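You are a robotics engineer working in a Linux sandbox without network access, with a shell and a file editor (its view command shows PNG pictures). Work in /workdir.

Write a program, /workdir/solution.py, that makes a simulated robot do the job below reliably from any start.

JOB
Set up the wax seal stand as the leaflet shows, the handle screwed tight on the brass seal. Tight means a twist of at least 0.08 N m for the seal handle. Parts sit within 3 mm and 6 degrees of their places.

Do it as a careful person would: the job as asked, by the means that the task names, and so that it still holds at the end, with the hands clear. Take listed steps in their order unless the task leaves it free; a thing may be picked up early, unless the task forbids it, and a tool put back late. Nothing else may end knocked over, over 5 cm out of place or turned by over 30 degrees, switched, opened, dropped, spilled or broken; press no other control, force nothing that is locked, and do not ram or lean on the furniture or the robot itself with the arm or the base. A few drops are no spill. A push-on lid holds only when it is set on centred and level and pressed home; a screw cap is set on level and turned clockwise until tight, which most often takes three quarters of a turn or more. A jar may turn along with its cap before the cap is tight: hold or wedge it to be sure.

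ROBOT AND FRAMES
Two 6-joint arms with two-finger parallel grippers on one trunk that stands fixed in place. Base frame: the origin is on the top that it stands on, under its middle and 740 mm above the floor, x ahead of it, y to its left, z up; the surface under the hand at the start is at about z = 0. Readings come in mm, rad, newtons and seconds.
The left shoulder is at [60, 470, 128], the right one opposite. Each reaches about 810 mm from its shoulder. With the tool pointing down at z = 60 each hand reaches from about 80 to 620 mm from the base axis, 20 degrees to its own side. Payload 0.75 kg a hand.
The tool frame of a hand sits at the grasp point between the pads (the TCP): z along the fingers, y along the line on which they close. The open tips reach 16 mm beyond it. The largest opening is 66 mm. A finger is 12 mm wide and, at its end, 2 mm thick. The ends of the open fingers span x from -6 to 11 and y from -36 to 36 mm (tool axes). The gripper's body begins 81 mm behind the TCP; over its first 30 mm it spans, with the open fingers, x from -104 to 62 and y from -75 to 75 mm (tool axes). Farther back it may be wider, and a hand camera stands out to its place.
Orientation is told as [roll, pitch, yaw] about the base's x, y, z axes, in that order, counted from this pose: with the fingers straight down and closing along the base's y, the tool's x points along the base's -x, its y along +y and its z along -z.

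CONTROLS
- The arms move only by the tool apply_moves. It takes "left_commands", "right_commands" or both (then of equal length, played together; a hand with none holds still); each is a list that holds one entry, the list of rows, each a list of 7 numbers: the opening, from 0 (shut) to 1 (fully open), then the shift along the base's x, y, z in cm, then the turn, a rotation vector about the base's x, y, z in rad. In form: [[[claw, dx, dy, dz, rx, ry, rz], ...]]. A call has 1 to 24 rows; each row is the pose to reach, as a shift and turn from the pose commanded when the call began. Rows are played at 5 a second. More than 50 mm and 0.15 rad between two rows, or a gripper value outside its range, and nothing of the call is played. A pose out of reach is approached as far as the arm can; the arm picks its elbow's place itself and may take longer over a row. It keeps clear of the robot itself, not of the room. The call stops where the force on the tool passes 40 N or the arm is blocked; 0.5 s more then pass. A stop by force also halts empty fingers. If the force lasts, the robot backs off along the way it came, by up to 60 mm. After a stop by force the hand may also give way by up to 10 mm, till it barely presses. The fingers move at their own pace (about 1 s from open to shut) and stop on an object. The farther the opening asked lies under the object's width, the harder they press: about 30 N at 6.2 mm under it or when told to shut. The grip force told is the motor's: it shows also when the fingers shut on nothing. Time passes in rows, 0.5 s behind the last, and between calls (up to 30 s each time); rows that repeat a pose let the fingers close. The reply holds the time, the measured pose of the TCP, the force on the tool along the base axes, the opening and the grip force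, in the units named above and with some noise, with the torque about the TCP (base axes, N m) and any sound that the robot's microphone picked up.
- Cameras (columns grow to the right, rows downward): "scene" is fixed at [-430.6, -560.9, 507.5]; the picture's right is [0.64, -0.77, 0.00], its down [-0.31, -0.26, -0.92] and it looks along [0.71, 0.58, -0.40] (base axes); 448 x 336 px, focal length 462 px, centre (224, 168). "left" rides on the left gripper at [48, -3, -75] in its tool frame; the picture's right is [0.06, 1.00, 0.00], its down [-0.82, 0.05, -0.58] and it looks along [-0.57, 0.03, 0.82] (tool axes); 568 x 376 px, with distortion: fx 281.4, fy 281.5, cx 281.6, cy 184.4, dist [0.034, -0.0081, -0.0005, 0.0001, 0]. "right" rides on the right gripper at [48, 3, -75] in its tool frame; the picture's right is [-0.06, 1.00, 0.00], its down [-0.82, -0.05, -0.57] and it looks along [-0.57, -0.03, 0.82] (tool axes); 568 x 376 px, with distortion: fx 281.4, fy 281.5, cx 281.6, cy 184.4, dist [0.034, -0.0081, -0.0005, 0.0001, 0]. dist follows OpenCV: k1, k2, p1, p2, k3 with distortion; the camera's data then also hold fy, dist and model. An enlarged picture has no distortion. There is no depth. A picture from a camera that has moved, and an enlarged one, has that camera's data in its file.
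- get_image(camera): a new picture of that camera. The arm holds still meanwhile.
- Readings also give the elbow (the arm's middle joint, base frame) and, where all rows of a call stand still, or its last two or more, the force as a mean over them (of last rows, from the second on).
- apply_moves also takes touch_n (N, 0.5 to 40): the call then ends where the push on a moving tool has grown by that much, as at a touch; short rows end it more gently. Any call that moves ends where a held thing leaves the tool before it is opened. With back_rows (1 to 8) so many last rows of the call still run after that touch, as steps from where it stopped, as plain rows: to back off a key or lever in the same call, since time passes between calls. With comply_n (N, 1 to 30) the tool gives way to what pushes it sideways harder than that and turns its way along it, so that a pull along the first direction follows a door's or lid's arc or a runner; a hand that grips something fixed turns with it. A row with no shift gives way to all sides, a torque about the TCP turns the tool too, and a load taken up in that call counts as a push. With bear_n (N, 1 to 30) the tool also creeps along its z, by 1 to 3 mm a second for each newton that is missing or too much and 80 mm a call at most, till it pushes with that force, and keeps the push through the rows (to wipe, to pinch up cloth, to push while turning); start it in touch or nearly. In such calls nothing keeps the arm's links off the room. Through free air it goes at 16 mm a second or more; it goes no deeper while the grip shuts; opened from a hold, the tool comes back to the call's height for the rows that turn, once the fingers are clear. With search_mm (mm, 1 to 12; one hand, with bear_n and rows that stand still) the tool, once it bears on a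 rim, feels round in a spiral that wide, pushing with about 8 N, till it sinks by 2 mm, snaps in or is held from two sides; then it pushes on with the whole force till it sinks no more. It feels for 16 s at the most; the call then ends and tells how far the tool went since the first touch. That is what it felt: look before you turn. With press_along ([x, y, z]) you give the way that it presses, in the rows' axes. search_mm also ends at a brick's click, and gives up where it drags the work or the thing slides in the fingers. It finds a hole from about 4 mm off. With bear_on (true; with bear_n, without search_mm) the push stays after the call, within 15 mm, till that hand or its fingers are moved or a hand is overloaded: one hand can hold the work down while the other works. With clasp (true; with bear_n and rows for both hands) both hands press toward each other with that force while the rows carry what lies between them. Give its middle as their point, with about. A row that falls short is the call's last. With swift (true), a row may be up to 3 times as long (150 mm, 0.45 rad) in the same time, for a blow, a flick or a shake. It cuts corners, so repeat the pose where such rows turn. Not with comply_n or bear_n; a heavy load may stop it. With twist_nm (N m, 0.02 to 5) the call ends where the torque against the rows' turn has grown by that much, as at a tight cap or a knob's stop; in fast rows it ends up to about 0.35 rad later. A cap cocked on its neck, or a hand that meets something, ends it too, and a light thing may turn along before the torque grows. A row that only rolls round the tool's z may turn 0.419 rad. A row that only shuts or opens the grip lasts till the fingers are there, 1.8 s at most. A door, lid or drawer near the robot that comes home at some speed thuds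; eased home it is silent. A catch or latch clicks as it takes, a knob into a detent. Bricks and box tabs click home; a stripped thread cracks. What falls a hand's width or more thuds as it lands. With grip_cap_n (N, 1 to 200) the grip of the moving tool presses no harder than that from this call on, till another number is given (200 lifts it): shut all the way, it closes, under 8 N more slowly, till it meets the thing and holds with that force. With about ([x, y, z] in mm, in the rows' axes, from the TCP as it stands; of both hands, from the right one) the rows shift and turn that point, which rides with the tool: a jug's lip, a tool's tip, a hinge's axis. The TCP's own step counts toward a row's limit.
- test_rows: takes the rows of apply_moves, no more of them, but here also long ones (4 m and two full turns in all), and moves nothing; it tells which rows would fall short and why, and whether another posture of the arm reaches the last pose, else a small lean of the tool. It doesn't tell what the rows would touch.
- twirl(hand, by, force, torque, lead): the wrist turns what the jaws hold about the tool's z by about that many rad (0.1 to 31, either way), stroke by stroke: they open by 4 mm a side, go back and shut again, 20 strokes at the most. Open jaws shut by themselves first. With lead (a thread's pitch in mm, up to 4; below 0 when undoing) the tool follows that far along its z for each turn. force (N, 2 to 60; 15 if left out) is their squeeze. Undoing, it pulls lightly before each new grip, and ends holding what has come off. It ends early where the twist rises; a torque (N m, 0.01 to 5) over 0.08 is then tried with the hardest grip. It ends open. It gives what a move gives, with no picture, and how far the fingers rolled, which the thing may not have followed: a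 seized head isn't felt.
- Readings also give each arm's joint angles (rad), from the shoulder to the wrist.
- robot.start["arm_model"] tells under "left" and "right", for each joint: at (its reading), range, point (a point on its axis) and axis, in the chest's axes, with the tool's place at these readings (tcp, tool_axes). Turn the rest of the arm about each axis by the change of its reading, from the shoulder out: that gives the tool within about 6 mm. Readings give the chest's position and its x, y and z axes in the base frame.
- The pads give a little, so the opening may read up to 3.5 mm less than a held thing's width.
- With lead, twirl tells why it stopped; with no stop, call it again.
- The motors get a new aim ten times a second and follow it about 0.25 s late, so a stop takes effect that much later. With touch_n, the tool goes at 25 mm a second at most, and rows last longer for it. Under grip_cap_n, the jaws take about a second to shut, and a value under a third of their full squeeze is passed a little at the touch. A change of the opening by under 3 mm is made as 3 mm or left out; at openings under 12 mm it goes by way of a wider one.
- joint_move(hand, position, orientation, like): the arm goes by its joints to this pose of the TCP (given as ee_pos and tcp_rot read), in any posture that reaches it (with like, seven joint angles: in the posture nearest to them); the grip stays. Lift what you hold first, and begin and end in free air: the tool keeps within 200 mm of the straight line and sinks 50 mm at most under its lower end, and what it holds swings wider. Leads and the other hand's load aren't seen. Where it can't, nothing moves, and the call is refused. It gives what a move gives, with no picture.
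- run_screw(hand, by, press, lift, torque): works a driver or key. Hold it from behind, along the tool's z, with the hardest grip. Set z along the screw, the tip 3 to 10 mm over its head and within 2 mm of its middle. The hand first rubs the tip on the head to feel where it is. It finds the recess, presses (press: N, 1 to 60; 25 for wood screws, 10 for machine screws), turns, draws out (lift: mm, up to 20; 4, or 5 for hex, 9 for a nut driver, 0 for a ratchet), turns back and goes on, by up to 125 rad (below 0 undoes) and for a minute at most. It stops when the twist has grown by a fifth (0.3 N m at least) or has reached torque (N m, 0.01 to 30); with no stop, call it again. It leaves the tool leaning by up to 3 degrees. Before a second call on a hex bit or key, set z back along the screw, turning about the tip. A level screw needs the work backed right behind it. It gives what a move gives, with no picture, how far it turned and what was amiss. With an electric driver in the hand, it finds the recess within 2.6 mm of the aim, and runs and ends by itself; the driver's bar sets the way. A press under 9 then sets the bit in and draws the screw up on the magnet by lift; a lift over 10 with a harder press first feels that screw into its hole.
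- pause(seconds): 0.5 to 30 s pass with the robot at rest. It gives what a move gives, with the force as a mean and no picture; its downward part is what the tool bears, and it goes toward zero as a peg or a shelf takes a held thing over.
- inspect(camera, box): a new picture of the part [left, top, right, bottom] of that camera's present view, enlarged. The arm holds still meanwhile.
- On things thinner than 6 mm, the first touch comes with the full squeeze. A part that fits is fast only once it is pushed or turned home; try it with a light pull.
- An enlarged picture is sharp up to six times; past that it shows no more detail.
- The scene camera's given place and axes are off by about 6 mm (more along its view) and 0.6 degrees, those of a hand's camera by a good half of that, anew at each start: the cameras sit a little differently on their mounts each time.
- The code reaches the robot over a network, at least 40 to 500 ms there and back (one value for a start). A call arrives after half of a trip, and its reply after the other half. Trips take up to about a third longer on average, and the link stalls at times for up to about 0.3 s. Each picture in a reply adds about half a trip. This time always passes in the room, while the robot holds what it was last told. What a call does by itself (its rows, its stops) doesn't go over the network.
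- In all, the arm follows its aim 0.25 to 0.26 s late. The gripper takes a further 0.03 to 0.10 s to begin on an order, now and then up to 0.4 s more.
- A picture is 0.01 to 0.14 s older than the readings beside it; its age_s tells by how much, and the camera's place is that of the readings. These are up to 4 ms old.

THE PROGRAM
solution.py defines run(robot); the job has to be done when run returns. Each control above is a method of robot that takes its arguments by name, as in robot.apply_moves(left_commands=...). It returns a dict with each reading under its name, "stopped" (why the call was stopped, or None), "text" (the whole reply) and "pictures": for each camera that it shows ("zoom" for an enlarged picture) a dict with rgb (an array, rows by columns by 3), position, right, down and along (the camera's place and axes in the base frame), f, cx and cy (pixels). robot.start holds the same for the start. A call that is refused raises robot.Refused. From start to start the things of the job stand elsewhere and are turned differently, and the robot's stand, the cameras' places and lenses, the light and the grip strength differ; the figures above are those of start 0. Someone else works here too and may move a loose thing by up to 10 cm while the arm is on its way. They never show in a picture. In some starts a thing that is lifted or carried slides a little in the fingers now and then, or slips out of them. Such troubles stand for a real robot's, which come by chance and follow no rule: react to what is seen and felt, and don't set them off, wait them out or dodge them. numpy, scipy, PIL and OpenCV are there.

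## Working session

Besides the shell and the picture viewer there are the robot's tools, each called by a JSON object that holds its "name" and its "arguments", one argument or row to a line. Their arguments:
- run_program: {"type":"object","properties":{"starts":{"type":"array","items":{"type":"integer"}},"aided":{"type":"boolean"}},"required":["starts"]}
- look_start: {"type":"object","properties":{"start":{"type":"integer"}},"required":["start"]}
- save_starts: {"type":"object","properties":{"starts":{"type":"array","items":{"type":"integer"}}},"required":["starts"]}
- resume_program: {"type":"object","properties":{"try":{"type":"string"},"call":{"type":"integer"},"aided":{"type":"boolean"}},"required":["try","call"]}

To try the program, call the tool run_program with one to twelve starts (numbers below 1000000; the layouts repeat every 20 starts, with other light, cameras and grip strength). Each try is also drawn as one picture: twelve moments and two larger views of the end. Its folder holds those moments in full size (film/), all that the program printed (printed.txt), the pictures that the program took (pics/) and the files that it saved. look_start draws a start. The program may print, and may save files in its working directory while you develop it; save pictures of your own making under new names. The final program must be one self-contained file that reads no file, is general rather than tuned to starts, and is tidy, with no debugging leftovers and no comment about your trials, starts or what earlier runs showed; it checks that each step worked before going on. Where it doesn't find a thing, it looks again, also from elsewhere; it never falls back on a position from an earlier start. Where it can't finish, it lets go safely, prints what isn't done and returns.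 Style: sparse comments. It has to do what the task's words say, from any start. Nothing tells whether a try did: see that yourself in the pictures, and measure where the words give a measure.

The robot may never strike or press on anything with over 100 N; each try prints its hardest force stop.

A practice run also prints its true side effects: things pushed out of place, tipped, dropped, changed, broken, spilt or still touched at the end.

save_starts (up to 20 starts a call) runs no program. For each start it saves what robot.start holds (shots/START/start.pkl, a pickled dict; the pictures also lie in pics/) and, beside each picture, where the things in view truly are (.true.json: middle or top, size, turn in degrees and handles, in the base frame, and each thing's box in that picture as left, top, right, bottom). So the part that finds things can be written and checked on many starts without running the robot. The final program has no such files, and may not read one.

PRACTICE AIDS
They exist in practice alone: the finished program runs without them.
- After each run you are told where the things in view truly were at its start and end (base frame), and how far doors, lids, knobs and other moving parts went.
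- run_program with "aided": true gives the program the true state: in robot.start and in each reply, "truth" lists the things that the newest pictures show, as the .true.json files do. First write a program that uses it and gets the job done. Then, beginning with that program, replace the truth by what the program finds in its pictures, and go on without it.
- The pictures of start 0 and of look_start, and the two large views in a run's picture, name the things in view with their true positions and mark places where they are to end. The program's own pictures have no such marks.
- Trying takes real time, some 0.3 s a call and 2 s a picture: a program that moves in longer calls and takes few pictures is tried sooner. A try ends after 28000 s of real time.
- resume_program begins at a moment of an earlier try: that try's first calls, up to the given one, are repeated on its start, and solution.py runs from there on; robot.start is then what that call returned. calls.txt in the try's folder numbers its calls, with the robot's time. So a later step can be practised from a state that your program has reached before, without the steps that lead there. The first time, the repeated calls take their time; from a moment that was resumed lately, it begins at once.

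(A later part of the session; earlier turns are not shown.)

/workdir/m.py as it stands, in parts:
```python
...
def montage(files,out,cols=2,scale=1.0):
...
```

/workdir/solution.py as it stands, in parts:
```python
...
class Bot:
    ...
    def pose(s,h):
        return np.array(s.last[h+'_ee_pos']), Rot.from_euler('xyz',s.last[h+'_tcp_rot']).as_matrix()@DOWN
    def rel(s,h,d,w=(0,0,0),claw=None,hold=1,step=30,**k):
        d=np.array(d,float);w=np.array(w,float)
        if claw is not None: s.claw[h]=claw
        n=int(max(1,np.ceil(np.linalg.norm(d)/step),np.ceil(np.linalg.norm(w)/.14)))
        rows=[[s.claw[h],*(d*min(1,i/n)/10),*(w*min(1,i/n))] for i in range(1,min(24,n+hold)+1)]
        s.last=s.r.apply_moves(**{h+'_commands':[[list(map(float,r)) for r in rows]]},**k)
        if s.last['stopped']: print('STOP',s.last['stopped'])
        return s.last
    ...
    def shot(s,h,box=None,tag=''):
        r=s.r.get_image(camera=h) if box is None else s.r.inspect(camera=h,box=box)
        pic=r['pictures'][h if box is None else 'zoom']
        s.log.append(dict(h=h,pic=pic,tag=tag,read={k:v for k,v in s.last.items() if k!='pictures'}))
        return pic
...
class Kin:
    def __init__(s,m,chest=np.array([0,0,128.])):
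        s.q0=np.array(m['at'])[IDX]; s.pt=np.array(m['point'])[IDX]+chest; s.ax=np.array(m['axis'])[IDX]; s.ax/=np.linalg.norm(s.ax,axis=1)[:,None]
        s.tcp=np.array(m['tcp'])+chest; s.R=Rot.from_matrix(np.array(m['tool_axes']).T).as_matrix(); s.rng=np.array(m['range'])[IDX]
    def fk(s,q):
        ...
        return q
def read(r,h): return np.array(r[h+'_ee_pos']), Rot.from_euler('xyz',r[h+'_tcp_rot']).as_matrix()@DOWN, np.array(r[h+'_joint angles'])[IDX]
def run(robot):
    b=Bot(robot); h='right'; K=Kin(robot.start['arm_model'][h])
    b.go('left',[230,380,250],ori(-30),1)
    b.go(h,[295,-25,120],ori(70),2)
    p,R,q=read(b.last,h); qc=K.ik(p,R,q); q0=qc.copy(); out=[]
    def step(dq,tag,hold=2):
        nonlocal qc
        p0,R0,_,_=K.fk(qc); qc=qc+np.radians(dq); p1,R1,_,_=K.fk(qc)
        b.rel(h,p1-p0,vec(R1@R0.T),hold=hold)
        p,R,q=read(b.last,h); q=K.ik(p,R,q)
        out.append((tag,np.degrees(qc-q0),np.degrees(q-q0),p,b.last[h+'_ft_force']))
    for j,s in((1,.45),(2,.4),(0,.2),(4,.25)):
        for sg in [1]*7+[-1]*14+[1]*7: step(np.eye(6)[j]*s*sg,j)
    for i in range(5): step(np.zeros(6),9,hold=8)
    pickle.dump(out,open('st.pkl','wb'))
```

```bash
mkdir -p /workdir/src; cd /workdir; cat > src/a_head.py <<'E'
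"""Sets up the wax seal stand: tea light, stove, spoon, brass seal, screwed-on handle.

All geometry is in mm in the stand's frame: the origin lies on the table under the round
pocket and y points to the spoon's fork. The hand cameras find their true pose from the
mat's grid, and these fixes calibrate the arms as the job goes on.
"""
import cv2
import numpy as np
from scipy.optimize import least_squares
from scipy.spatial.transform import Rotation

X, Y, Z = np.eye(3)
DEG = np.pi / 180
DOWN = np.diag([-1.0, 1.0, -1.0])

MAT_Z = 8.0
MAT_MID = np.array([20.0, 0.0])
MAT_HALF = np.array([120.0, 260.0])
BOLD_LINES = np.array([4, 1])
STAND_Z = 28.0
STAND_HALF = np.array([40.0, 96.0])


class Trouble(Exception):
    """A step did not work."""


def norm(v):
    return np.linalg.norm(v, axis=-1)


def unit(v):
    return v / np.maximum(norm(v), 1e-9)[..., None]


def rot(v):
    v = np.array(v, float)
    return Rotation.from_rotvec(v.reshape(-1, 3)).as_matrix().reshape(v.shape + (3,))


def rotvec(R):
    return Rotation.from_matrix(R.reshape(-1, 3, 3).copy()).as_rotvec().reshape(R.shape[:-1])


def angle(a, b):
    return np.arccos(np.clip((unit(a) * unit(b)).sum(-1), -1, 1))


def facing(yaw, lean=0.0):
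    """Tool axes with the camera looking toward yaw; lean tips its view toward the vertical."""
    return rot(Z * yaw) @ rot(Y * lean) @ DOWN


class Pose:
    """A rigid pose, or an array of them."""

    def __init__(self, p=(0, 0, 0), R=np.eye(3)):
        self.p, self.R = np.array(p, float), np.array(R, float)

    def __matmul__(self, other):
        return Pose(self.p + (self.R @ other.p[..., None])[..., 0], self.R @ other.R)

    def __getitem__(self, i):
        return Pose(self.p[i], self.R[i])

    def __call__(self, points):
        return points @ np.swapaxes(self.R, -1, -2) + self.p[..., None, :]

    def inv(self):
        Rt = np.swapaxes(self.R, -1, -2)
        return Pose(-(Rt @ self.p[..., None])[..., 0], Rt)

    def moved(self, shift=(0, 0, 0), turn=(0, 0, 0)):
        return Pose(self.p + shift, rot(turn) @ self.R)

    def to(self, other):
        """Shift and rotation vector that lead to the other pose."""
        turn = rotvec(other.R @ np.swapaxes(self.R, -1, -2))
        return np.concatenate([other.p - self.p, turn], -1)

    @staticmethod
    def stack(poses):
        return Pose([a.p for a in poses], [a.R for a in poses])


E
cat > src/b_view.py <<'E'
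class View:
    """One picture with its camera. `hidden` marks what the fingers cover."""

    def __init__(self, pic):
        self.rgb = np.asarray(pic["rgb"], np.float32)
        self.h, self.w = self.rgb.shape[:2]
        self.f = pic["f"]
        self.K = np.array([[self.f, 0, pic["cx"]], [0, pic.get("fy", self.f), pic["cy"]], [0, 0, 1]])
        self.dist = np.array(pic.get("dist", np.zeros(5)), float)
        u, _, vt = np.linalg.svd(np.array([pic["right"], pic["down"], pic["along"]]).T)
        self.cam = Pose(pic["position"], u @ vt)
        self.hidden = np.zeros((self.h, self.w), np.uint8)
        self.fixed = False

    def project(self, points):
        c = (points - self.cam.p) @ self.cam.R
        depth = np.maximum(c[..., 2], 1.0)
        x, y = c[..., 0] / depth, c[..., 1] / depth
        k1, k2, p1, p2 = self.dist[:4]
        r2 = np.minimum(x * x + y * y, 3)
        g = 1 + k1 * r2 + k2 * r2 * r2
        u = x * g + 2 * p1 * x * y + p2 * (r2 + 2 * x * x)
        v = y * g + 2 * p2 * x * y + p1 * (r2 + 2 * y * y)
        return np.stack([u, v], -1) * np.diag(self.K)[:2] + self.K[:2, 2]

    def rays(self, uv):
        xy = cv2.undistortPoints(np.array(uv, float).reshape(-1, 1, 2), self.K, self.dist)
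        return np.c_[xy.reshape(-1, 2), np.ones(len(xy))]

    def on_level(self, uv, z):
        d = self.rays(uv) @ self.cam.R.T
        return self.cam.p + d * ((z - self.cam.p[2]) / np.minimum(d[:, 2], -1e-3))[:, None]

    def pick(self, image, uv):
        u = np.clip(uv[..., 0] + 0.5, 0, self.w - 1).astype(int)
        return image[np.clip(uv[..., 1] + 0.5, 0, self.h - 1).astype(int), u]

    def sample(self, image, uv):
        u, v = np.clip(uv[..., 0], 0, self.w - 1.001), np.clip(uv[..., 1], 0, self.h - 1.001)
        i, j = v.astype(int), u.astype(int)
        a, b = (v - i)[..., None], (u - j)[..., None]
        return ((1 - a) * ((1 - b) * image[i, j] + b * image[i, j + 1])
                + a * ((1 - b) * image[i + 1, j] + b * image[i + 1, j + 1]))

    def shows(self, uv):
        inside = (uv > 2).all(-1) & (uv < [self.w - 3, self.h - 3]).all(-1)
        return inside & (self.pick(self.hidden, uv) == 0)

    def cover(self, points, margin):
        hull = cv2.convexHull(np.clip(self.project(points), -5000, 5000).astype(np.int32))
        cv2.fillConvexPoly(self.hidden, hull, 1)
        cv2.polylines(self.hidden, [hull], True, 1, 2 * margin + 1)


def grid_lines(view, anywhere):
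    """Pixels on thin bright lines of a grey ground: place, direction across, strength."""
    g = cv2.GaussianBlur(np.log(view.rgb.mean(2) + 12), (0, 0), 1.3)
    gy, gx = np.gradient(g)
    gxy, gxx = np.gradient(gx)
    gyy = np.gradient(gy)[0]
    spread = np.hypot((gxx - gyy) / 2, gxy)
    peak = spread - (gxx + gyy) / 2
    a = np.arctan2(-2 * gxy, gyy - gxx) / 2
    off = (gx * np.cos(a) + gy * np.sin(a)) / np.maximum(peak, 1e-9)
    calm = cv2.dilate(np.hypot(gx, gy), np.ones((7, 7), np.uint8)) < 0.09
    soft = cv2.GaussianBlur(view.rgb, (0, 0), 1.5)
    grey = (np.ptp(soft, axis=2) < 0.36 * soft.max(2)) & (soft.mean(2) > 25)
    line = (np.abs(off) < 0.6) & (peak > 0.0015) & (np.abs(2 * spread - peak) < 0.45 * peak)
    v, u = np.nonzero(line & calm & grey)
    if len(u) == 0:
        return np.zeros((0, 2)), np.zeros((0, 2)), np.zeros(0)
    across = np.c_[np.cos(a[v, u]), np.sin(a[v, u])]
    uv = np.c_[u, v] + across * off[v, u, None]
    ground = view.on_level(uv, MAT_Z)
    ray = ground - view.cam.p
    keep = view.shows(uv) & (-10 * view.f * ray[:, 2] > 6.5 * norm(ray) ** 2)
    if not anywhere:
        keep &= (np.abs(ground[:, :2] - MAT_MID) < MAT_HALF - 8).all(1)
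        for level in (ground, view.on_level(uv, STAND_Z)):
            keep &= (np.abs(level[:, :2]) > STAND_HALF + 1).any(1)
    return uv[keep], across[keep], peak[v, u][keep]


def fit_grid(rays, planes, weight, cam, turn_sd, height_span):
    """Camera pose, up to whole cells, that lays the line pixels on the 10 mm grid."""
    R = cam.R
    for tol in (0.15, 0.1, 0.07, 0.05, 0.05):
        n = planes @ R.T
        crossing = (np.abs(n[:, 1]) > np.abs(n[:, 0])).astype(int)
        along = np.eye(3)[1 - crossing]
        miss, J = (n * along).sum(1), np.cross(n, along)
        w = weight / (1 + (miss / tol) ** 2) ** 2 / 0.15 ** 2
        pull = (J.T * w) @ miss + rotvec(R @ cam.R.T) / turn_sd ** 2
        R = rot(-np.linalg.solve((J.T * w) @ J + np.eye(3) / turn_sd ** 2, pull)) @ R
    weight = weight * (np.abs(miss) < 0.15)
    rows, height = np.arange(len(rays)), cam.p[2] - MAT_Z
    d = rays @ R.T
    slope = d[:, :2] / -d[:, 2:]
    far = norm(slope - np.median(slope, 0)) * height
    heights = height + np.arange(-height_span, height_span + 0.1, 0.5)
    wave = np.exp(0.2j * np.pi * heights[:, None] * slope[rows, crossing]) * weight / (1 + (far / 70) ** 2)
    wave = np.stack([wave[:, crossing == k].sum(1) for k in (0, 1)], 1)
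    best = np.argmax(np.abs(wave).sum(1))
    p = np.r_[-np.angle(wave[best]) / (0.2 * np.pi), heights[best] + MAT_Z]
    p[:2] += 10 * np.round((cam.p[:2] - p[:2]) / 10)
    for reach, tol in ((50, 2), (70, 1.5), (100, 1.2), (150, 1), (300, 0.7), (300, 0.5), (300, 0.4)):
        d = rays @ R.T
        d *= ((MAT_Z - p[2]) / d[:, 2])[:, None]
        at = (p + d)[rows, crossing]
        miss = (at + 5) % 10 - 5
        g = np.eye(3)[crossing] - np.outer(d[rows, crossing] / d[:, 2], Z)
        J = np.c_[g, np.cross(d, g)]
        w = weight / (1 + (miss / tol) ** 2) ** 2 / (1 + (far / reach) ** 4) / norm(g) ** 2
        info = (J.T * w) @ J + np.diag([0.01] * 3 + [1000] * 3)
        step = np.linalg.solve(info, -(J.T * w) @ miss)
        p, R = p + step[:3], rot(step[3:]) @ R
    good = (np.abs(miss) < 0.6) & (weight > 0)
    share = min((weight * good)[crossing == k].sum() / (weight[crossing == k].sum() + 12) for k in (0, 1))
    return share, Pose(p, R), np.linalg.inv(info) * 0.5, good, crossing, np.round(at / 10).astype(int)


def fix_on_mat(view, rough, anywhere=False):
    """True camera pose and its covariance from the mat's grid, or None."""
    uv, across, strength = grid_lines(view, anywhere)
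    if len(uv) < 150:
        return None
    rays = view.rays(uv)
    planes = unit(np.cross(rays, view.rays(uv + across[:, ::-1] * [1, -1])))
    weight = np.minimum(strength / np.percentile(strength, 80), 1)
    tries = [np.zeros(3)] + ([0.04 * X, -0.04 * X, 0.04 * Y, -0.04 * Y] if rough else [])
    turn_sd, span = (0.04, 25) if rough else (0.004, 5)
    fits = [fit_grid(rays, planes, weight, view.cam.moved(turn=t), turn_sd, span) for t in tries]
    share, cam, cov, good, crossing, number = max(fits, key=lambda fit: fit[0])
    if share < 0.6:
        return None
    if rough:
        for k in (0, 1):
            sets = [strength[good & (crossing == k) & (number % 5 == j)] for j in range(5)]
            bold = np.array([s.sum() / (len(s) + 3) for s in sets])
            if bold.max() < 1.2 * np.sort(bold)[-2]:
                return None
            cam.p[k] += 10 * (BOLD_LINES[k] - bold.argmax())
            cam.p[k] += 50 * np.round((view.cam.p[k] - cam.p[k]) / 50)
    elif norm(cam.p - view.cam.p) > 4 or norm(view.cam.to(cam)[3:]) > 1.5 * DEG:
        return None
    return cam, cov


E
cat > src/c_arm.py <<'E'
JOINTS = [0, 1, 3, 4, 5, 6]
# Joint offsets, sag of the joints, camera mount (shift, turn), base (shift, yaw).
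CAL_MEAN = np.r_[np.zeros(6), np.array([0, 0, 0.3, -0.8, -0.7, 0]) * DEG, np.zeros(10)]
CAL_SD = np.r_[np.array([1.5, 1, 1, 3, 2, 3, 0.01, 0.4, 0.8, 0.7, 0.5, 0.01]) * DEG,
               [3.5] * 3, [0.35 * DEG] * 3, 12, 12, 0.5, 1.5 * DEG]
PLAY = np.array([0.18, 0.9, 0.4, 0.2, 0.3, 0.2]) * DEG
FULL_OPENING = 66.0


class Arm:
    """One arm: calibrated kinematics, its camera, and moves that allow for joint friction."""

    def __init__(self, robot, side):
        self.robot, self.side = robot, side
        self.sign = 1 if side == "left" else -1
        start = robot.start
        model = start["arm_model"][side]
        chest = Pose(start["chest position"], np.array(start["chest axes"]).T)
        self.q_ref = np.array(model["at"])[JOINTS]
        self.points = chest(np.array(model["point"])[JOINTS])
        self.axes = unit(np.array(model["axis"])[JOINTS]) @ chest.R.T
        self.limits = np.array(model["range"])[JOINTS]
        self.tool_ref = chest @ Pose(model["tcp"], rot(rotvec(np.array(model["tool_axes"]).T)))
        self.cal, self.cal_mean, self.cal_sd = CAL_MEAN.copy(), CAL_MEAN.copy(), CAL_SD.copy()
        self.fixes = []
        self.lag, self.play = np.zeros(6), PLAY.copy()
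        self.opening = FULL_OPENING
        self.read(start)
        self.mount = self.chain(self.q)[0].inv() @ View(start["pictures"][side]).cam

    def chain(self, q):
        """Uncalibrated tool pose with the joints' axes and places, in the base frame."""
        turns = rot(self.axes * (q - self.q_ref)[..., None])
        frame = Pose(np.zeros(q.shape[:-1] + (3,)), np.broadcast_to(np.eye(3), q.shape[:-1] + (3, 3)))
        axes, points = [], []
        for j, at in enumerate(self.points):
            axes.append(frame.R @ self.axes[j])
            points.append(frame.R @ at + frame.p)
            frame = frame @ Pose(at - turns[..., j, :, :] @ at, turns[..., j, :, :])
        return frame @ self.tool_ref, np.stack(axes, -2), np.stack(points, -2)

    def joints_for(self, pose, q, steps=25):
        for _ in range(steps):
            tool, axes, points = self.chain(q)
            miss = tool.to(pose) * [1, 1, 1, 200, 200, 200]
            if np.abs(miss).max() < 0.005:
                break
            Jt = np.concatenate([np.cross(axes, tool.p[..., None, :] - points), 200 * axes], -1)
            step = np.linalg.solve(Jt @ np.swapaxes(Jt, -1, -2) + 20 * np.eye(6), Jt @ miss[..., None])[..., 0]
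            q = q + step / np.maximum(np.abs(step).max(-1, keepdims=True) / 0.6, 1)
        return q, norm(miss) < 0.5

    def errors(self, q, cal):
        tool, axes, points = self.chain(q)
        hand, forearm = (tool.p + points[..., 4, :]) / 2, (points[..., 2, :] + points[..., 4, :]) / 2
        mass = np.stack([forearm] * 2 + [hand] * 4, -2)
        return cal[:6] + cal[6:12] * (axes * np.cross(mass - points, -Z)).sum(-1) / 300

    def base(self, cal=None):
        cal = self.cal if cal is None else cal
        return Pose(cal[18:21], rot(Z * cal[21]))

    def camera_mount(self, cal=None):
        cal = self.cal if cal is None else cal
        return self.mount.moved(cal[12:15], cal[15:18])

    def tool(self, q=None, cal=None):
        """True pose of the TCP."""
        q, cal = self.q if q is None else q, self.cal if cal is None else cal
        return self.base(cal) @ self.chain(q + self.errors(q, cal))[0]

    def solve(self, pose, near=None):
        """Joint readings that give the true pose, and whether the arm can take them."""
        pose = self.base().inv() @ pose
        if near is None:
            wrist = pose.p - 200 * pose.R[..., 2] - self.points[0]
            q = np.zeros(pose.p.shape[:-1] + (6,)) + [0, 0.4, 1.3, 0, 1.4, 0]
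            q[..., 0] = np.arctan2(wrist[..., 1], wrist[..., 0]) * self.axes[0, 2]
            tool, axes, _ = self.chain(q)
            q[..., 5] = (tool.to(pose)[..., 3:] * axes[..., 5, :]).sum(-1)
        else:
            q = np.zeros(pose.p.shape[:-1] + (6,)) + near
        q, ok = self.joints_for(pose, q)
        q = q - self.errors(q - self.cal[:6], self.cal)
        if near is None:
            q[..., 5] = (q[..., 5] + np.pi) % (2 * np.pi) - np.pi
        ok &= ((q > self.limits[:, 0] + 0.07) & (q < self.limits[:, 1] - 0.07)).all(-1)
        return q, ok & (q[..., 2] > 0.5) & (q[..., 4] > 0.2) & (np.abs(q[..., 3]) < 2)

    def calibrate(self):
        qs = np.array([fix[0] for fix in self.fixes])
        cams = Pose.stack([fix[1] for fix in self.fixes])
        white = []
        for age, (_, _, cov) in enumerate(self.fixes[::-1]):
            slack = np.array([0.3] * 3 + [0.07 * DEG] * 3) * (0.3, 0.6, 1, 1.5)[min(age, 3)]
            white.insert(0, np.linalg.cholesky(np.linalg.inv(cov + np.diag(slack ** 2))).T)
        white = np.array(white)

        def misfit(x):
            cal = self.cal_mean + x * self.cal_sd
            miss = (white @ cams.to(self.tool(qs, cal) @ self.camera_mount(cal))[..., None])[..., 0]
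            return np.r_[(miss / (1 + (norm(miss) / 6) ** 2)[:, None] ** 0.25).ravel(), x]

        x = least_squares(misfit, (self.cal - self.cal_mean) / self.cal_sd, max_nfev=10).x
        self.cal = self.cal_mean + x * self.cal_sd

    def look(self, box=None):
        """A picture whose camera pose is fixed on the mat where that can be seen."""
        if box is None:
            view = View(self.robot.get_image(camera=self.side)["pictures"][self.side])
        else:
            view = View(self.robot.inspect(camera=self.side, box=box)["pictures"]["zoom"])
        view.q = self.q = self.joints_for(view.cam @ self.mount.inv(), self.q)[0]
        view.arm, view.width = self, self.width
        self.place_view(view)
        return view

    def place_view(self, view):
        tool = self.tool(view.q)
        view.cam = tool @ self.camera_mount()
        view.hidden[:] = 0
        margin = 9 if self.cal_sd[12] > 1 else 1.3
        for piece in finger_pieces(view.width):
            view.cover(tool(piece), int(margin * view.f / 90))

    def fix(self, view):
        fix = fix_on_mat(view, False) if len(self.fixes) > 2 else None
        fix = fix or fix_on_mat(view, True)
        if fix and len(self.fixes) > 2 and norm(fix[0].p - view.cam.p) > 12:
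            fix = None
        if fix:
            view.cam, view.fixed = fix[0], True
            self.fixes = self.fixes[-39:] + [(view.q, *fix)]
            self.calibrate()
        return view

    def read(self, reply):
        side = self.side
        axes = Rotation.from_euler("xyz", reply[side + "_tcp_rot"]).as_matrix() @ DOWN
        rough = np.array(reply[side + "_joint angles"])[JOINTS]
        self.q = self.joints_for(Pose(reply[side + "_ee_pos"], axes), rough)[0]
        self.width = reply[side + "_grip_width"]
        self.force = np.array(reply[side + "_ft_force"])
        self.reply = reply

    def send(self, start, poses, **options):
        rows = [[self.opening / FULL_OPENING, *(step[:3] / 10), *step[3:]] for step in map(start.to, poses)]
        rows = [[float(value) for value in row] for row in rows]
        self.read(self.robot.apply_moves(**{self.side + "_commands": [rows]}, **options))
        return self.reply["stopped"]

    def follow(self, path, pace=30.0, **options):
        """Runs through joint waypoints, leading each joint by its play. Returns why it stopped."""
        q0, lag0 = self.q.copy(), self.lag.copy()
        aims, lag, last = [q0 + lag0], lag0, q0
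        for q in path:
            lag = np.clip(lag + 10 * (q - last), -self.play, self.play)
            a, b = self.chain(np.array([aims[-1], q + lag]))[0], q + lag
            step = a[0].to(a[1])
            count = int(max(norm(step[:3]) / pace, norm(step[3:]) / 0.13, np.abs(b - aims[-1]).max() / 0.13)) + 1
            aims += list(np.linspace(aims[-1], b, count + 1)[1:])
            last = q
        poses = self.chain(np.array(aims + [aims[-1]]))[0]
        stopped = None
        for i in range(0, len(aims), 24):
            stopped = self.send(poses[i], [poses[k] for k in range(i + 1, min(i + 24, len(aims)) + 1)], **options)
            if stopped:
                self.lag = np.zeros(6)
                return stopped
        went = self.q - q0
        behind = aims[-1] - self.q
        sliding = (np.abs(went) > 0.4 * DEG) & (went * lag > 0)
        turned = sliding & (lag * lag0 < -0.9 * self.play ** 2) & (np.abs(went) < 15 * DEG)
        if len(path) == 1 and not options:
            seen = np.clip(np.abs(behind - lag0) / 2, 0.5 * PLAY, 2 * PLAY)
            self.play = np.where(turned, 0.6 * self.play + 0.4 * seen, self.play)
        self.lag = np.where(sliding, np.sign(lag) * self.play, np.clip(behind, -self.play, self.play))
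        return None

    def straight(self, pose, pace=20.0, **options):
        here = self.tool()
        step = here.to(pose)
        count = int(max(norm(step[:3]) / 20, norm(step[3:]) / 0.12)) + 1
        path, q = [], self.q
        for k in range(1, count + 1):
            q, _ = self.solve(here.moved(step[:3] * k / count, step[3:] * k / count), q)
            path.append(q)
        if norm(self.tool(q).to(pose)[:3]) > 3:
            raise Trouble("a pose is out of reach")
        return self.follow(path, pace, **options)

    def grip(self, opening, **options):
        self.opening = float(np.clip(opening, 0, FULL_OPENING))
        return self.send(Pose(), [Pose()] * 2, **options)


def finger_pieces(width):
    """Both fingers as convex point sets in the tool's frame."""
    sections = [(16, -4.5, 5.5, 1.5), (-30, -22, 10, 25), (-45, -28, 12, 32)]
    one = np.array([[x, y, z] for z, x0, x1, thick in sections for x in (x0, x1) for y in (0, thick)], float)
    return [(one + Y * width / 2) * [1, side, 1] for side in (1, -1)]


E
cat > src/dev_geo.py <<'E'
import pickle
def run(robot):
    T={t['name']:t for t in robot.start['truth']}
    S=np.array(T['marble stand']['centre'])*[1,1,0]
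    arms={s:Arm(robot,s) for s in('left','right')}; L,R=arms['left'],arms['right']; out=[]
    def go(a,p,Rm):
        q,ok=a.solve(Pose(p,Rm))
        if not ok: print('no',p); return False
        s=a.follow([q])
        if s: print(s)
        print('err',a.tool().to(Pose(p,Rm))[:3].round(1),np.degrees(a.play).round(2)); return True
    def keep(v,tag):
        out.append(dict(tag=tag,rgb=v.rgb.astype('u1'),K=v.K,dist=v.dist,p=v.cam.p,R=v.cam.R,tools={s:(a.tool().p,a.tool().R,a.width) for s,a in arms.items()},mount=(v.arm.camera_mount().p,v.arm.camera_mount().R),side=v.arm.side))
    def zoom(a,P,size,tag):
        v=a.fix(a.look()); uv=v.project(np.array(P,float)); w=np.clip(size*v.f/norm(P-v.cam.p),50,280)
        c=np.clip(uv,[w,w*.66],[568-w,376-w*.66])
        z=a.look([int(c[0]-w),int(c[1]-w*.66),int(c[0]+w),int(c[1]+w*.66)]); keep(z,tag)
    for a in (L,R): a.cal[18:21]=a.cal_mean[18:21]=-S
    go(L,[-60,330,220],facing(-.5))
    for a in (R,L):
        for y,yaw,lean,z in((170,60,25,170),(100,0,0,130),(110,130,20,160),(60,90,-25,130),(150,-30,20,150),(150,80,0,100)):
            if go(a,[0,a.sign*y,z],facing(-a.sign*yaw*DEG,lean*DEG)):
                v=a.fix(a.look()); print(v.fixed)
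        keep(a.look([140,60,424,248]),'finger')
        print(np.degrees(a.cal[:12]).round(2),a.cal[12:15].round(1),a.cal[18:21].round(1))
        go(a,[-60,a.sign*330,220],facing(-.5*a.sign))
    for name,size in(('tea light',35),('wax stove',60),('melting spoon',70),('brass seal',30),('seal handle',45),('fork',55),('square',30),('round',40)):
        P=np.array(T[name]['centre'])-S if name in T else np.array({'fork':[0,78,60.],'square':[0,-68,28.],'round':[0,0,28.]}[name])
        a=L if P[1]>0 else R
        for yaw,lean in((90,25),(20,-10),(150,-15),(80,-30)):
            Rm=facing(-a.sign*yaw*DEG,lean*DEG); cam=Pose([0,0,0],Rm)@a.camera_mount()
            d=cam.R@unit(np.array([0,-.3,1])); p=P-d*(235 if lean<0 else 200)-cam.p
            if p[2]<100: p=P-d*270-cam.p
            if p[0]>130 or not go(a,p,Rm): continue
            zoom(a,P,size,name)
        go(a,[-60,a.sign*330,220],facing(-.5*a.sign))
    go(L,[0,330,150],facing(-90*DEG,-55*DEG)); 
    for yaw in(90,0,180):
        go(R,[0,0,150],facing(yaw*DEG)); keep(L.look(),'grip'); keep(L.look([160,40,410,205]),'grip')
    pickle.dump(out,open('geo.pkl','wb'))
E
cat src/a_head.py src/b_view.py src/c_arm.py src/dev_geo.py > solution.py; python3 -c "import solution"
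```

```text
(no output)
```

{"name": "run_program", "arguments": {
  "starts": [2,9],
  "aided": true
}}

```text
start 2: the program ran to its end; ended at 199 s after 134 calls; force stops 0; side effects: none; picture: runs/006_start2/film.png
truly, at the start (base frame, mm): tea light middle [306.0, 90.0, 15.0], turned 148.0 degrees; wax stove middle [301.0, -110.0, 35.0], turned 121.0 degrees; melting spoon middle [155.0, 246.0, 15.0], turned 25.0 degrees; brass seal middle [107.0, -220.0, 21.0], turned 28.0 degrees; seal handle middle [276.0, -206.0, 20.0], turned 94.0 degrees; wax seal stand leaflet middle [484.0, 8.0, 133.0], turned -94.0 degrees; marble stand middle [195.0, 25.0, 47.0], turned -90.0 degrees; wax seal board middle [215.0, 25.0, 10.0], turned -90.0 degrees; jute twine middle [530.0, -405.0, 37.0], turned 90.0 degrees
truly, at the end (base frame, mm): tea light middle [306.0, 90.0, 15.0], turned 148.0 degrees; wax stove middle [301.0, -110.0, 35.0], turned 121.0 degrees; melting spoon middle [155.0, 246.0, 15.0], turned 25.0 degrees; brass seal middle [107.0, -220.0, 21.0], turned 28.0 degrees; seal handle middle [276.0, -206.0, 20.0], turned 94.0 degrees; marble stand middle [195.0, 25.0, 47.0], turned -90.0 degrees; wax seal board middle [215.0, 25.0, 10.0], turned -90.0 degrees; wax seal stand leaflet middle [484.0, 8.0, 133.0], turned -94.0 degrees; ribbon dispenser board middle [215.0, 25.0, -272.0], turned -90.0 degrees
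mething outside); the commanded pose is now the measured one
err [ -9.  -15.7   2.9] [0.24 0.75 0.66 0.33 0.42 0.2 ]
err [-1.4  2.4  2.5] [0.3  0.71 0.59 0.33 0.44 0.2 ]
err [-1.3 -1.7 -2.2] [0.3  0.71 0.59 0.33 0.44 0.2 ]
err [-0.4  0.7  0.5] [0.3  0.61 0.43 0.33 0.36 0.2 ]
err [-3.2  1.9 -2.8] [0.3  0.61 0.43 0.33 0.45 0.2 ]
err [-0.3 -0.2  0.3] [0.3  0.61 0.43 0.33 0.45 0.2 ]
err [-0.8 -1.9  1.4] [0.24 0.75 0.66 0.33 0.42 0.2 ]
err [ 0.   2.8 -0.1] [0.24 0.75 0.66 0.33 0.42 0.2 ]
err [ 0.4 -1.1 -2.5] [0.24 0.63 0.47 0.33 0.43 0.2 ]
stopped in row 7 (right hand): the arm was blocked (upper arm on something outside); the commanded pose is now the measured one
err [-38.1 -40.9 -19. ] [0.24 0.63 0.47 0.33 0.43 0.2 ]
stopped in row 7 (right hand): the arm was blocked (upper arm on something outside); the commanded pose is now the measured one
err [ -5.9 -21.   42.4] [0.24 0.63 0.47 0.33 0.43 0.2 ]
err [0.9 0.3 5.3] [0.24 0.63 0.47 0.33 0.43 0.2 ]
err [ 0.1 -0.3  0.3] [0.24 0.63 0.47 0.36 0.43 0.2 ]
err [ 0.7  0.1 -2.1] [0.24 0.63 0.47 0.36 0.43 0.2 ]
stopped in row 16 (right hand): the arm was blocked (upper arm on something outside); the commanded pose is now the measured one
err [-13.7  -8.   16.6] [0.24 0.63 0.47 0.36 0.43 0.2 ]
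err [0.7 0.3 6.2] [0.3  0.61 0.43 0.33 0.45 0.2 ]
err [-2.5  1.4 -0.6] [0.3  0.61 0.43 0.33 0.45 0.2 ]
err [-1.4 -2.3 -2.2] [0.3  0.54 0.51 0.33 0.51 0.2 ]
err [-0.7  0.9 -0.6] [0.33 0.54 0.51 0.36 0.51 0.2 ]
err [-2.9  0.4 -3.8] [0.28 0.54 0.39 0.36 0.51 0.2 ]
err [-0.7 -0.6  8.2] [0.24 0.63 0.47 0.36 0.43 0.2 ]
err [0.3 0.3 3.4] [0.24 0.63 0.47 0.36 0.43 0.2 ]
err [ 0.4  1.5 -4.9] [0.24 0.56 0.6  0.36 0.5  0.2 ]
err [0.2 2.1 2.1] [0.18 0.56 0.6  0.37 0.5  0.2 ]
stopped in row 10 (right hand): the arm was blocked (upper arm on something outside); the commanded pose is now the measured one
err [ -8.4 -23.2   6.6] [0.18 0.56 0.6  0.37 0.5  0.2 ]
no [  3.597765    35.75415158 137.91764228]
err [-0.5 -2.3  4.7] [0.18 0.56 0.6  0.37 0.5  0.2 ]
err [1.2 1.6 1. ] [0.18 0.56 0.6  0.37 0.54 0.2 ]
err [-0.4  2.5  4.4] [0.21 0.56 0.6  0.38 0.54 0.2 ]
stopped in row 10 (right hand): the arm was blocked (upper arm on something outside); the commanded pose is now the measured one
err [ -8.5 -18.9  -0.2] [0.21 0.56 0.6  0.38 0.54 0.2 ]
err [-0.7  1.9  0.7] [0.28 0.51 0.39 0.36 0.42 0.2 ]
err [ 2.  -1.7  5.4] [0.21 0.56 0.6  0.38 0.54 0.2 ]
err [-1.9  1.3 -0.5] [0.21 0.56 0.6  0.39 0.54 0.2 ]
err [-0.1 -0.7 -2.6] [0.21 0.56 0.6  0.39 0.54 0.2 ]

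start 9: the program ran to its end; ended at 199 s after 131 calls; force stops 0; side effects: none; picture: runs/006_start9/film.png
truly, at the start (base frame, mm): tea light middle [290.0, 191.0, 15.0], turned 78.0 degrees; wax stove middle [331.0, -54.0, 35.0], turned -1.0 degrees; melting spoon middle [170.0, 168.0, 15.0], turned -77.0 degrees; brass seal middle [192.0, -243.0, 21.0], turned 115.0 degrees; seal handle middle [264.0, -268.0, 20.0], turned 0.0 degrees; marble stand middle [195.0, -25.0, 47.0], turned -90.0 degrees; wax seal stand leaflet middle [499.0, 14.0, 133.0], turned -85.0 degrees; wax seal board middle [215.0, -25.0, 10.0], turned -90.0 degrees; jute twine middle [530.0, -455.0, 37.0], turned 90.0 degrees
truly, at the end (base frame, mm): tea light middle [290.0, 191.0, 15.0], turned 78.0 degrees; wax stove middle [331.0, -54.0, 35.0], turned -1.0 degrees; melting spoon middle [170.0, 168.0, 15.0], turned -77.0 degrees; brass seal middle [192.0, -243.0, 21.0], turned 115.0 degrees; seal handle middle [264.0, -268.0, 20.0], turned 0.0 degrees; marble stand middle [195.0, -25.0, 47.0], turned -90.0 degrees; wax seal board middle [215.0, -25.0, 10.0], turned -90.0 degrees; wax seal stand leaflet middle [499.0, 14.0, 133.0], turned -85.0 degrees; envelope pack middle [520.0, 465.0, 10.0], turned -83.0 degrees
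.61 0.26 0.29 0.2 ]
True
err [ 3.6 -3.1  7.8] [0.25 0.88 0.61 0.26 0.29 0.2 ]
True
err [ 0.7  3.6 -8. ] [0.25 0.88 0.68 0.26 0.29 0.2 ]
True
err [ 1.7 -3.5  2.6] [0.3  0.78 0.71 0.26 0.41 0.2 ]
True
[-0.66  0.14 -0.46  3.17  0.75 -1.44  0.   -0.21  0.07 -0.75 -0.74 -0.  ] [-3.8  2.1  3.1] [-191.9   27.4   -0.2]
err [-0.4  1.9 -4.1] [0.3  0.78 0.71 0.26 0.41 0.2 ]
err [-0.1  1.5  2.1] [0.3  0.78 0.71 0.26 0.41 0.2 ]
err [4.8 0.1 2.6] [0.32 0.78 0.71 0.31 0.41 0.2 ]
err [-1.1  1.3 -2.6] [0.32 0.78 0.71 0.31 0.41 0.2 ]
err [-1.2  3.2 -5.6] [0.32 0.78 0.71 0.31 0.41 0.2 ]
err [ 0.7 -3.2  8.4] [0.28 0.68 0.47 0.28 0.42 0.2 ]
err [-0.7  2.1 -1.5] [0.28 0.68 0.47 0.28 0.42 0.2 ]
err [ 0.5 -1.  -7.7] [0.28 0.68 0.47 0.28 0.42 0.2 ]
err [ 0.5 -0.4  3.6] [0.32 0.78 0.71 0.31 0.41 0.2 ]
err [ 2.2 -1.3  3.5] [0.32 0.78 0.71 0.31 0.41 0.2 ]
err [-1.3  2.4 -4.3] [0.32 0.65 0.63 0.31 0.49 0.2 ]
err [ 5.4 -0.9  0.9] [0.34 0.65 0.63 0.31 0.49 0.2 ]
err [-1.   1.7 -4.1] [0.34 0.57 0.63 0.28 0.49 0.2 ]
err [ 0.2 -0.1  3.9] [0.28 0.68 0.47 0.28 0.42 0.2 ]
err [ 0.  -0.8 -2.7] [0.28 0.68 0.47 0.28 0.42 0.2 ]
err [0.9 0.3 1.4] [0.28 0.68 0.36 0.28 0.32 0.2 ]
err [-0.4 -1.2 -4.2] [0.28 0.68 0.36 0.28 0.32 0.2 ]
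err [0.9 0.5 2.5] [0.28 0.62 0.36 0.28 0.32 0.2 ]
err [-0.5  0.2  2.2] [0.2  0.62 0.36 0.28 0.42 0.2 ]
err [ 0.1 -2.4 -2. ] [0.2  0.62 0.36 0.33 0.42 0.2 ]
err [1.2 0.3 1.7] [0.2  0.62 0.36 0.33 0.4  0.2 ]
err [-0.1 -1.1 -3.4] [0.2  0.62 0.36 0.33 0.4  0.2 ]
err [0.2 0.9 0.3] [0.2  0.62 0.36 0.33 0.4  0.2 ]
no [ -2.15283413  47.1202829  176.74787616]
err [0.9 2.  3.3] [0.34 0.57 0.63 0.28 0.36 0.2 ]
err [-2.1 -0.6  0.4] [0.34 0.57 0.63 0.28 0.44 0.2 ]
err [ 5.6 -0.3  3.2] [0.35 0.57 0.63 0.33 0.44 0.2 ]
err [-0.8  1.9 -7.2] [0.35 0.57 0.46 0.33 0.44 0.2 ]
err [1.3 0.2 6.1] [0.2  0.62 0.36 0.33 0.4  0.2 ]
err [-1.5 -2.7  1.1] [0.2  0.62 0.36 0.33 0.4  0.2 ]
err [ 2.2  1.5 -2.1] [0.2  0.55 0.41 0.33 0.48 0.2 ]
err [ 0.4 -1.5 -1.5] [0.26 0.55 0.41 0.36 0.48 0.2 ]
err [-2.1  1.1 -2.6] [0.3  0.55 0.33 0.36 0.48 0.2 ]
no [ -1.16297371  32.12970151 134.31077012]
err [ 1.3 -1.2  6. ] [0.3  0.55 0.33 0.36 0.48 0.2 ]
err [-0.4  0.9  0. ] [0.3  0.55 0.33 0.36 0.53 0.2 ]
err [ 0.6 -2.6 -2.2] [0.33 0.55 0.33 0.37 0.53 0.2 ]
err [ 0.1  0.9 -6.7] [0.34 0.55 0.33 0.37 0.53 0.2 ]
err [ 1.5  0.5 -0.2] [0.35 0.57 0.46 0.33 0.44 0.2 ]
err [ 3.9 -1.1  8.2] [0.31 0.55 0.33 0.26 0.44 0.2 ]
err [-4.2  2.2 -1.7] [0.31 0.55 0.33 0.31 0.5  0.2 ]
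err [ 0.6 -1.8 -4.6] [0.31 0.55 0.33 0.29 0.5  0.2 ]
```

```bash
cd /workdir; grep -n -B1 -A1 "stopped\|^no" runs/006_start2/printed.txt | cut -c1-120 | head -50; grep -n -i "block\|stop" runs/006_start2/calls.txt | head; python3 - <<'E'
import pickle,numpy as np
for e in pickle.load(open('runs/006_start2/geo.pkl','rb')):
    if e['side']=='right' or e['tag']=='grip': p,R,w=e['tools']['right']; print(e['tag'],(p+[195,25,0]).round(),'wrist',(p-200*R[:,2]+[195,25,0]).round())
E
```

```text
14-[-0.63  0.65 -0.33  2.11  1.47  1.7   0.   -0.05 -0.12 -0.73 -0.58 -0.  ] [ 1.6  3.2 -0.8] [-190.4  -29.5   -0.2]
15:stopped in row 9 (right hand): the arm was blocked (upper arm on something outside); the commanded pose is now the me
16-err [ -4.6 -10.2   2.3] [0.27 0.75 0.66 0.28 0.42 0.2 ]
--
37-err [-1.3  2.1 -3.1] [0.24 0.75 0.66 0.33 0.42 0.2 ]
38:stopped in row 14 (right hand): the arm was blocked (upper arm on something outside); the commanded pose is now the m
39-err [ -9.  -15.7   2.9] [0.24 0.75 0.66 0.33 0.42 0.2 ]
--
47-err [ 0.4 -1.1 -2.5] [0.24 0.63 0.47 0.33 0.43 0.2 ]
48:stopped in row 7 (right hand): the arm was blocked (upper arm on something outside); the commanded pose is now the me
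49-err [-38.1 -40.9 -19. ] [0.24 0.63 0.47 0.33 0.43 0.2 ]
50:stopped in row 7 (right hand): the arm was blocked (upper arm on something outside); the commanded pose is now the me
51-err [ -5.9 -21.   42.4] [0.24 0.63 0.47 0.33 0.43 0.2 ]
--
54-err [ 0.7  0.1 -2.1] [0.24 0.63 0.47 0.36 0.43 0.2 ]
55:stopped in row 16 (right hand): the arm was blocked (upper arm on something outside); the commanded pose is now the m
56-err [-13.7  -8.   16.6] [0.24 0.63 0.47 0.36 0.43 0.2 ]
--
65-err [0.2 2.1 2.1] [0.18 0.56 0.6  0.37 0.5  0.2 ]
66:stopped in row 10 (right hand): the arm was blocked (upper arm on something outside); the commanded pose is now the m
67-err [ -8.4 -23.2   6.6] [0.18 0.56 0.6  0.37 0.5  0.2 ]
68:no [  3.597765    35.75415158 137.91764228]
69-err [-0.5 -2.3  4.7] [0.18 0.56 0.6  0.37 0.5  0.2 ]
--
71-err [-0.4  2.5  4.4] [0.21 0.56 0.6  0.38 0.54 0.2 ]
72:stopped in row 10 (right hand): the arm was blocked (upper arm on something outside); the commanded pose is now the m
73-err [ -8.5 -18.9  -0.2] [0.21 0.56 0.6  0.38 0.54 0.2 ]
finger [ 194. -128.   97.] wrist [ 199. -124.  297.]
wax stove [306. -73. 140.] wrist [309.  12. 321.]
wax stove [ 252. -129.  173.] wrist [ 218. -137.  370.]
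wax stove [ 288. -205.  154.] wrist [ 276. -306.  326.]
brass seal [ 111. -183.  129.] wrist [112. -97. 310.]
brass seal [  60. -243.  162.] wrist [  24. -254.  358.]
brass seal [ 162. -247.  160.] wrist [ 209. -269.  353.]
brass seal [ 131. -273.  155.] wrist [ 151. -307.  351.]
seal handle [ 279. -170.  124.] wrist [281. -84. 305.]
seal handle [ 229. -226.  161.] wrist [ 196. -234.  358.]
seal handle [ 262. -299.  138.] wrist [ 248. -402.  310.]
square [199.  -6. 130.] wrist [200.  81. 310.]
square [148. -64. 166.] wrist [111. -71. 362.]
square [250. -72. 170.] wrist [301. -91. 362.]
square [ 181. -139.  141.] wrist [ 161. -234.  316.]
round [149.   8. 164.] wrist [113.  -3. 361.]
round [249.  -4. 164.] wrist [298. -24. 357.]
round [182. -72. 139.] wrist [ 160. -164.  315.]
grip [193.  27. 145.] wrist [197.  27. 345.]
grip [193.  27. 145.] wrist [197.  27. 345.]
grip [197.  24. 150.] wrist [192.  30. 350.]
grip [197.  24. 150.] wrist [192.  30. 350.]
grip [195.  26. 153.] wrist [196.  30. 353.]
grip [195.  26. 153.] wrist [196.  30. 353.]
```

View /workdir/runs/006_start2/film.png

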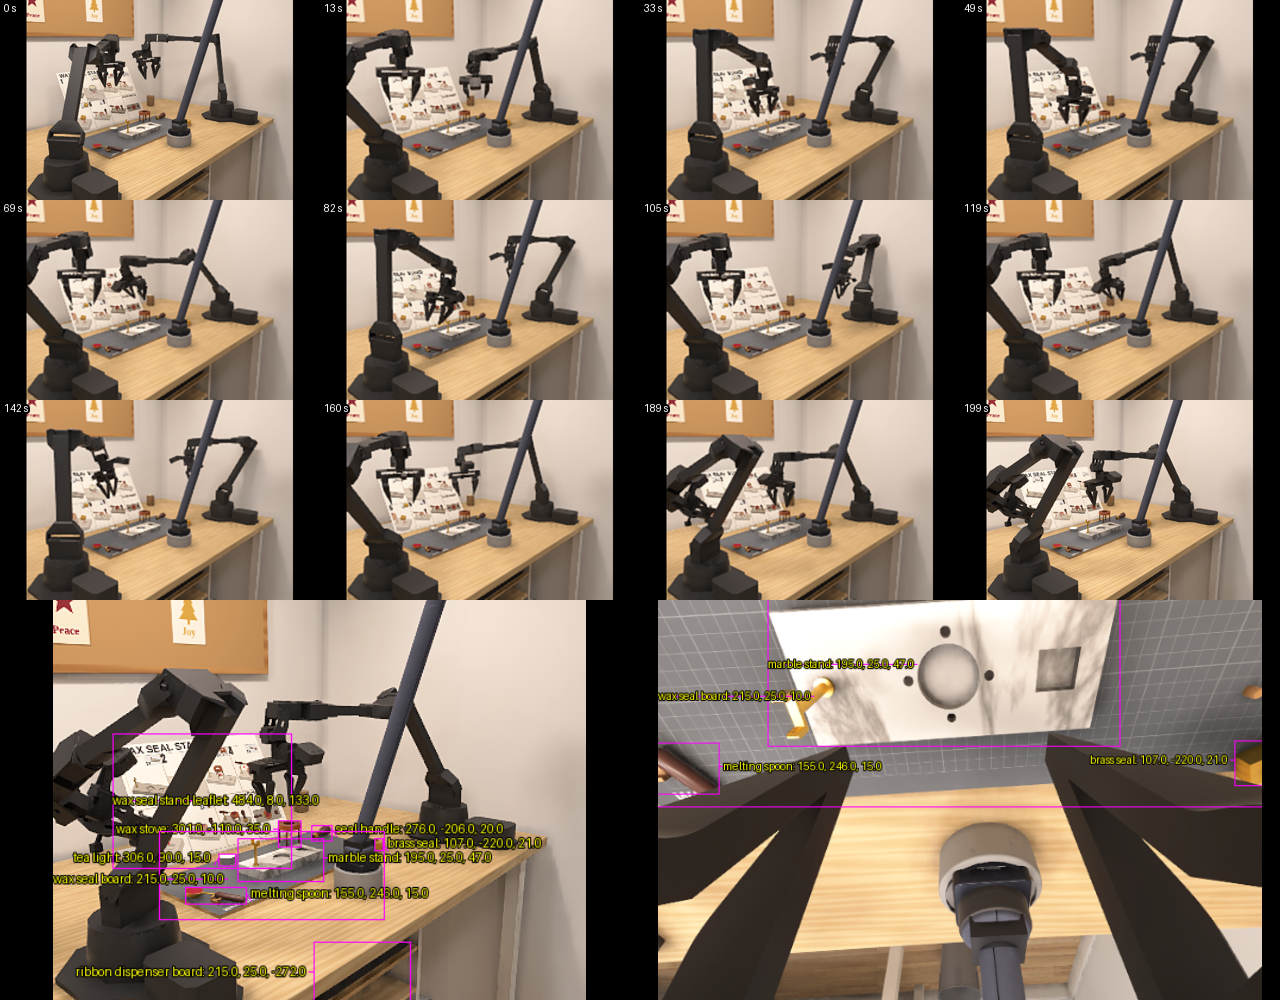

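```bash
cd /workdir; python3 - <<'E'
import pickle,m,numpy as np,cv2
for r in ('2','9'):
    G=pickle.load(open(f'runs/006_start{r}/geo.pkl','rb')); print(r,[(i,e['tag']) for i,e in enumerate(G)])
G=pickle.load(open(f'runs/006_start9/geo.pkl','rb'))
m.montage([e['rgb'][...,::-1] for e in G[2:22]],'v/a.png',4,.75)
m.montage([e['rgb'][...,::-1] for e in G[22:]],'v/b.png',4,.75)
E
```

```text
2 [(0, 'finger'), (1, 'finger'), (2, 'tea light'), (3, 'tea light'), (4, 'tea light'), (5, 'wax stove'), (6, 'wax stove'), (7, 'wax stove'), (8, 'melting spoon'), (9, 'melting spoon'), (10, 'melting spoon'), (11, 'melting spoon'), (12, 'brass seal'), (13, 'brass seal'), (14, 'brass seal'), (15, 'brass seal'), (16, 'seal handle'), (17, 'seal handle'), (18, 'seal handle'), (19, 'fork'), (20, 'fork'), (21, 'fork'), (22, 'fork'), (23, 'square'), (24, 'square'), (25, 'square'), (26, 'square'), (27, 'round'), (28, 'round'), (29, 'round'), (30, 'grip'), (31, 'grip'), (32, 'grip'), (33, 'grip'), (34, 'grip'), (35, 'grip')]
9 [(0, 'finger'), (1, 'finger'), (2, 'tea light'), (3, 'tea light'), (4, 'tea light'), (5, 'wax stove'), (6, 'wax stove'), (7, 'melting spoon'), (8, 'melting spoon'), (9, 'melting spoon'), (10, 'melting spoon'), (11, 'brass seal'), (12, 'brass seal'), (13, 'brass seal'), (14, 'brass seal'), (15, 'seal handle'), (16, 'seal handle'), (17, 'seal handle'), (18, 'seal handle'), (19, 'fork'), (20, 'fork'), (21, 'fork'), (22, 'square'), (23, 'square'), (24, 'square'), (25, 'square'), (26, 'round'), (27, 'round'), (28, 'round'), (29, 'grip'), (30, 'grip'), (31, 'grip'), (32, 'grip'), (33, 'grip'), (34, 'grip')]
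```

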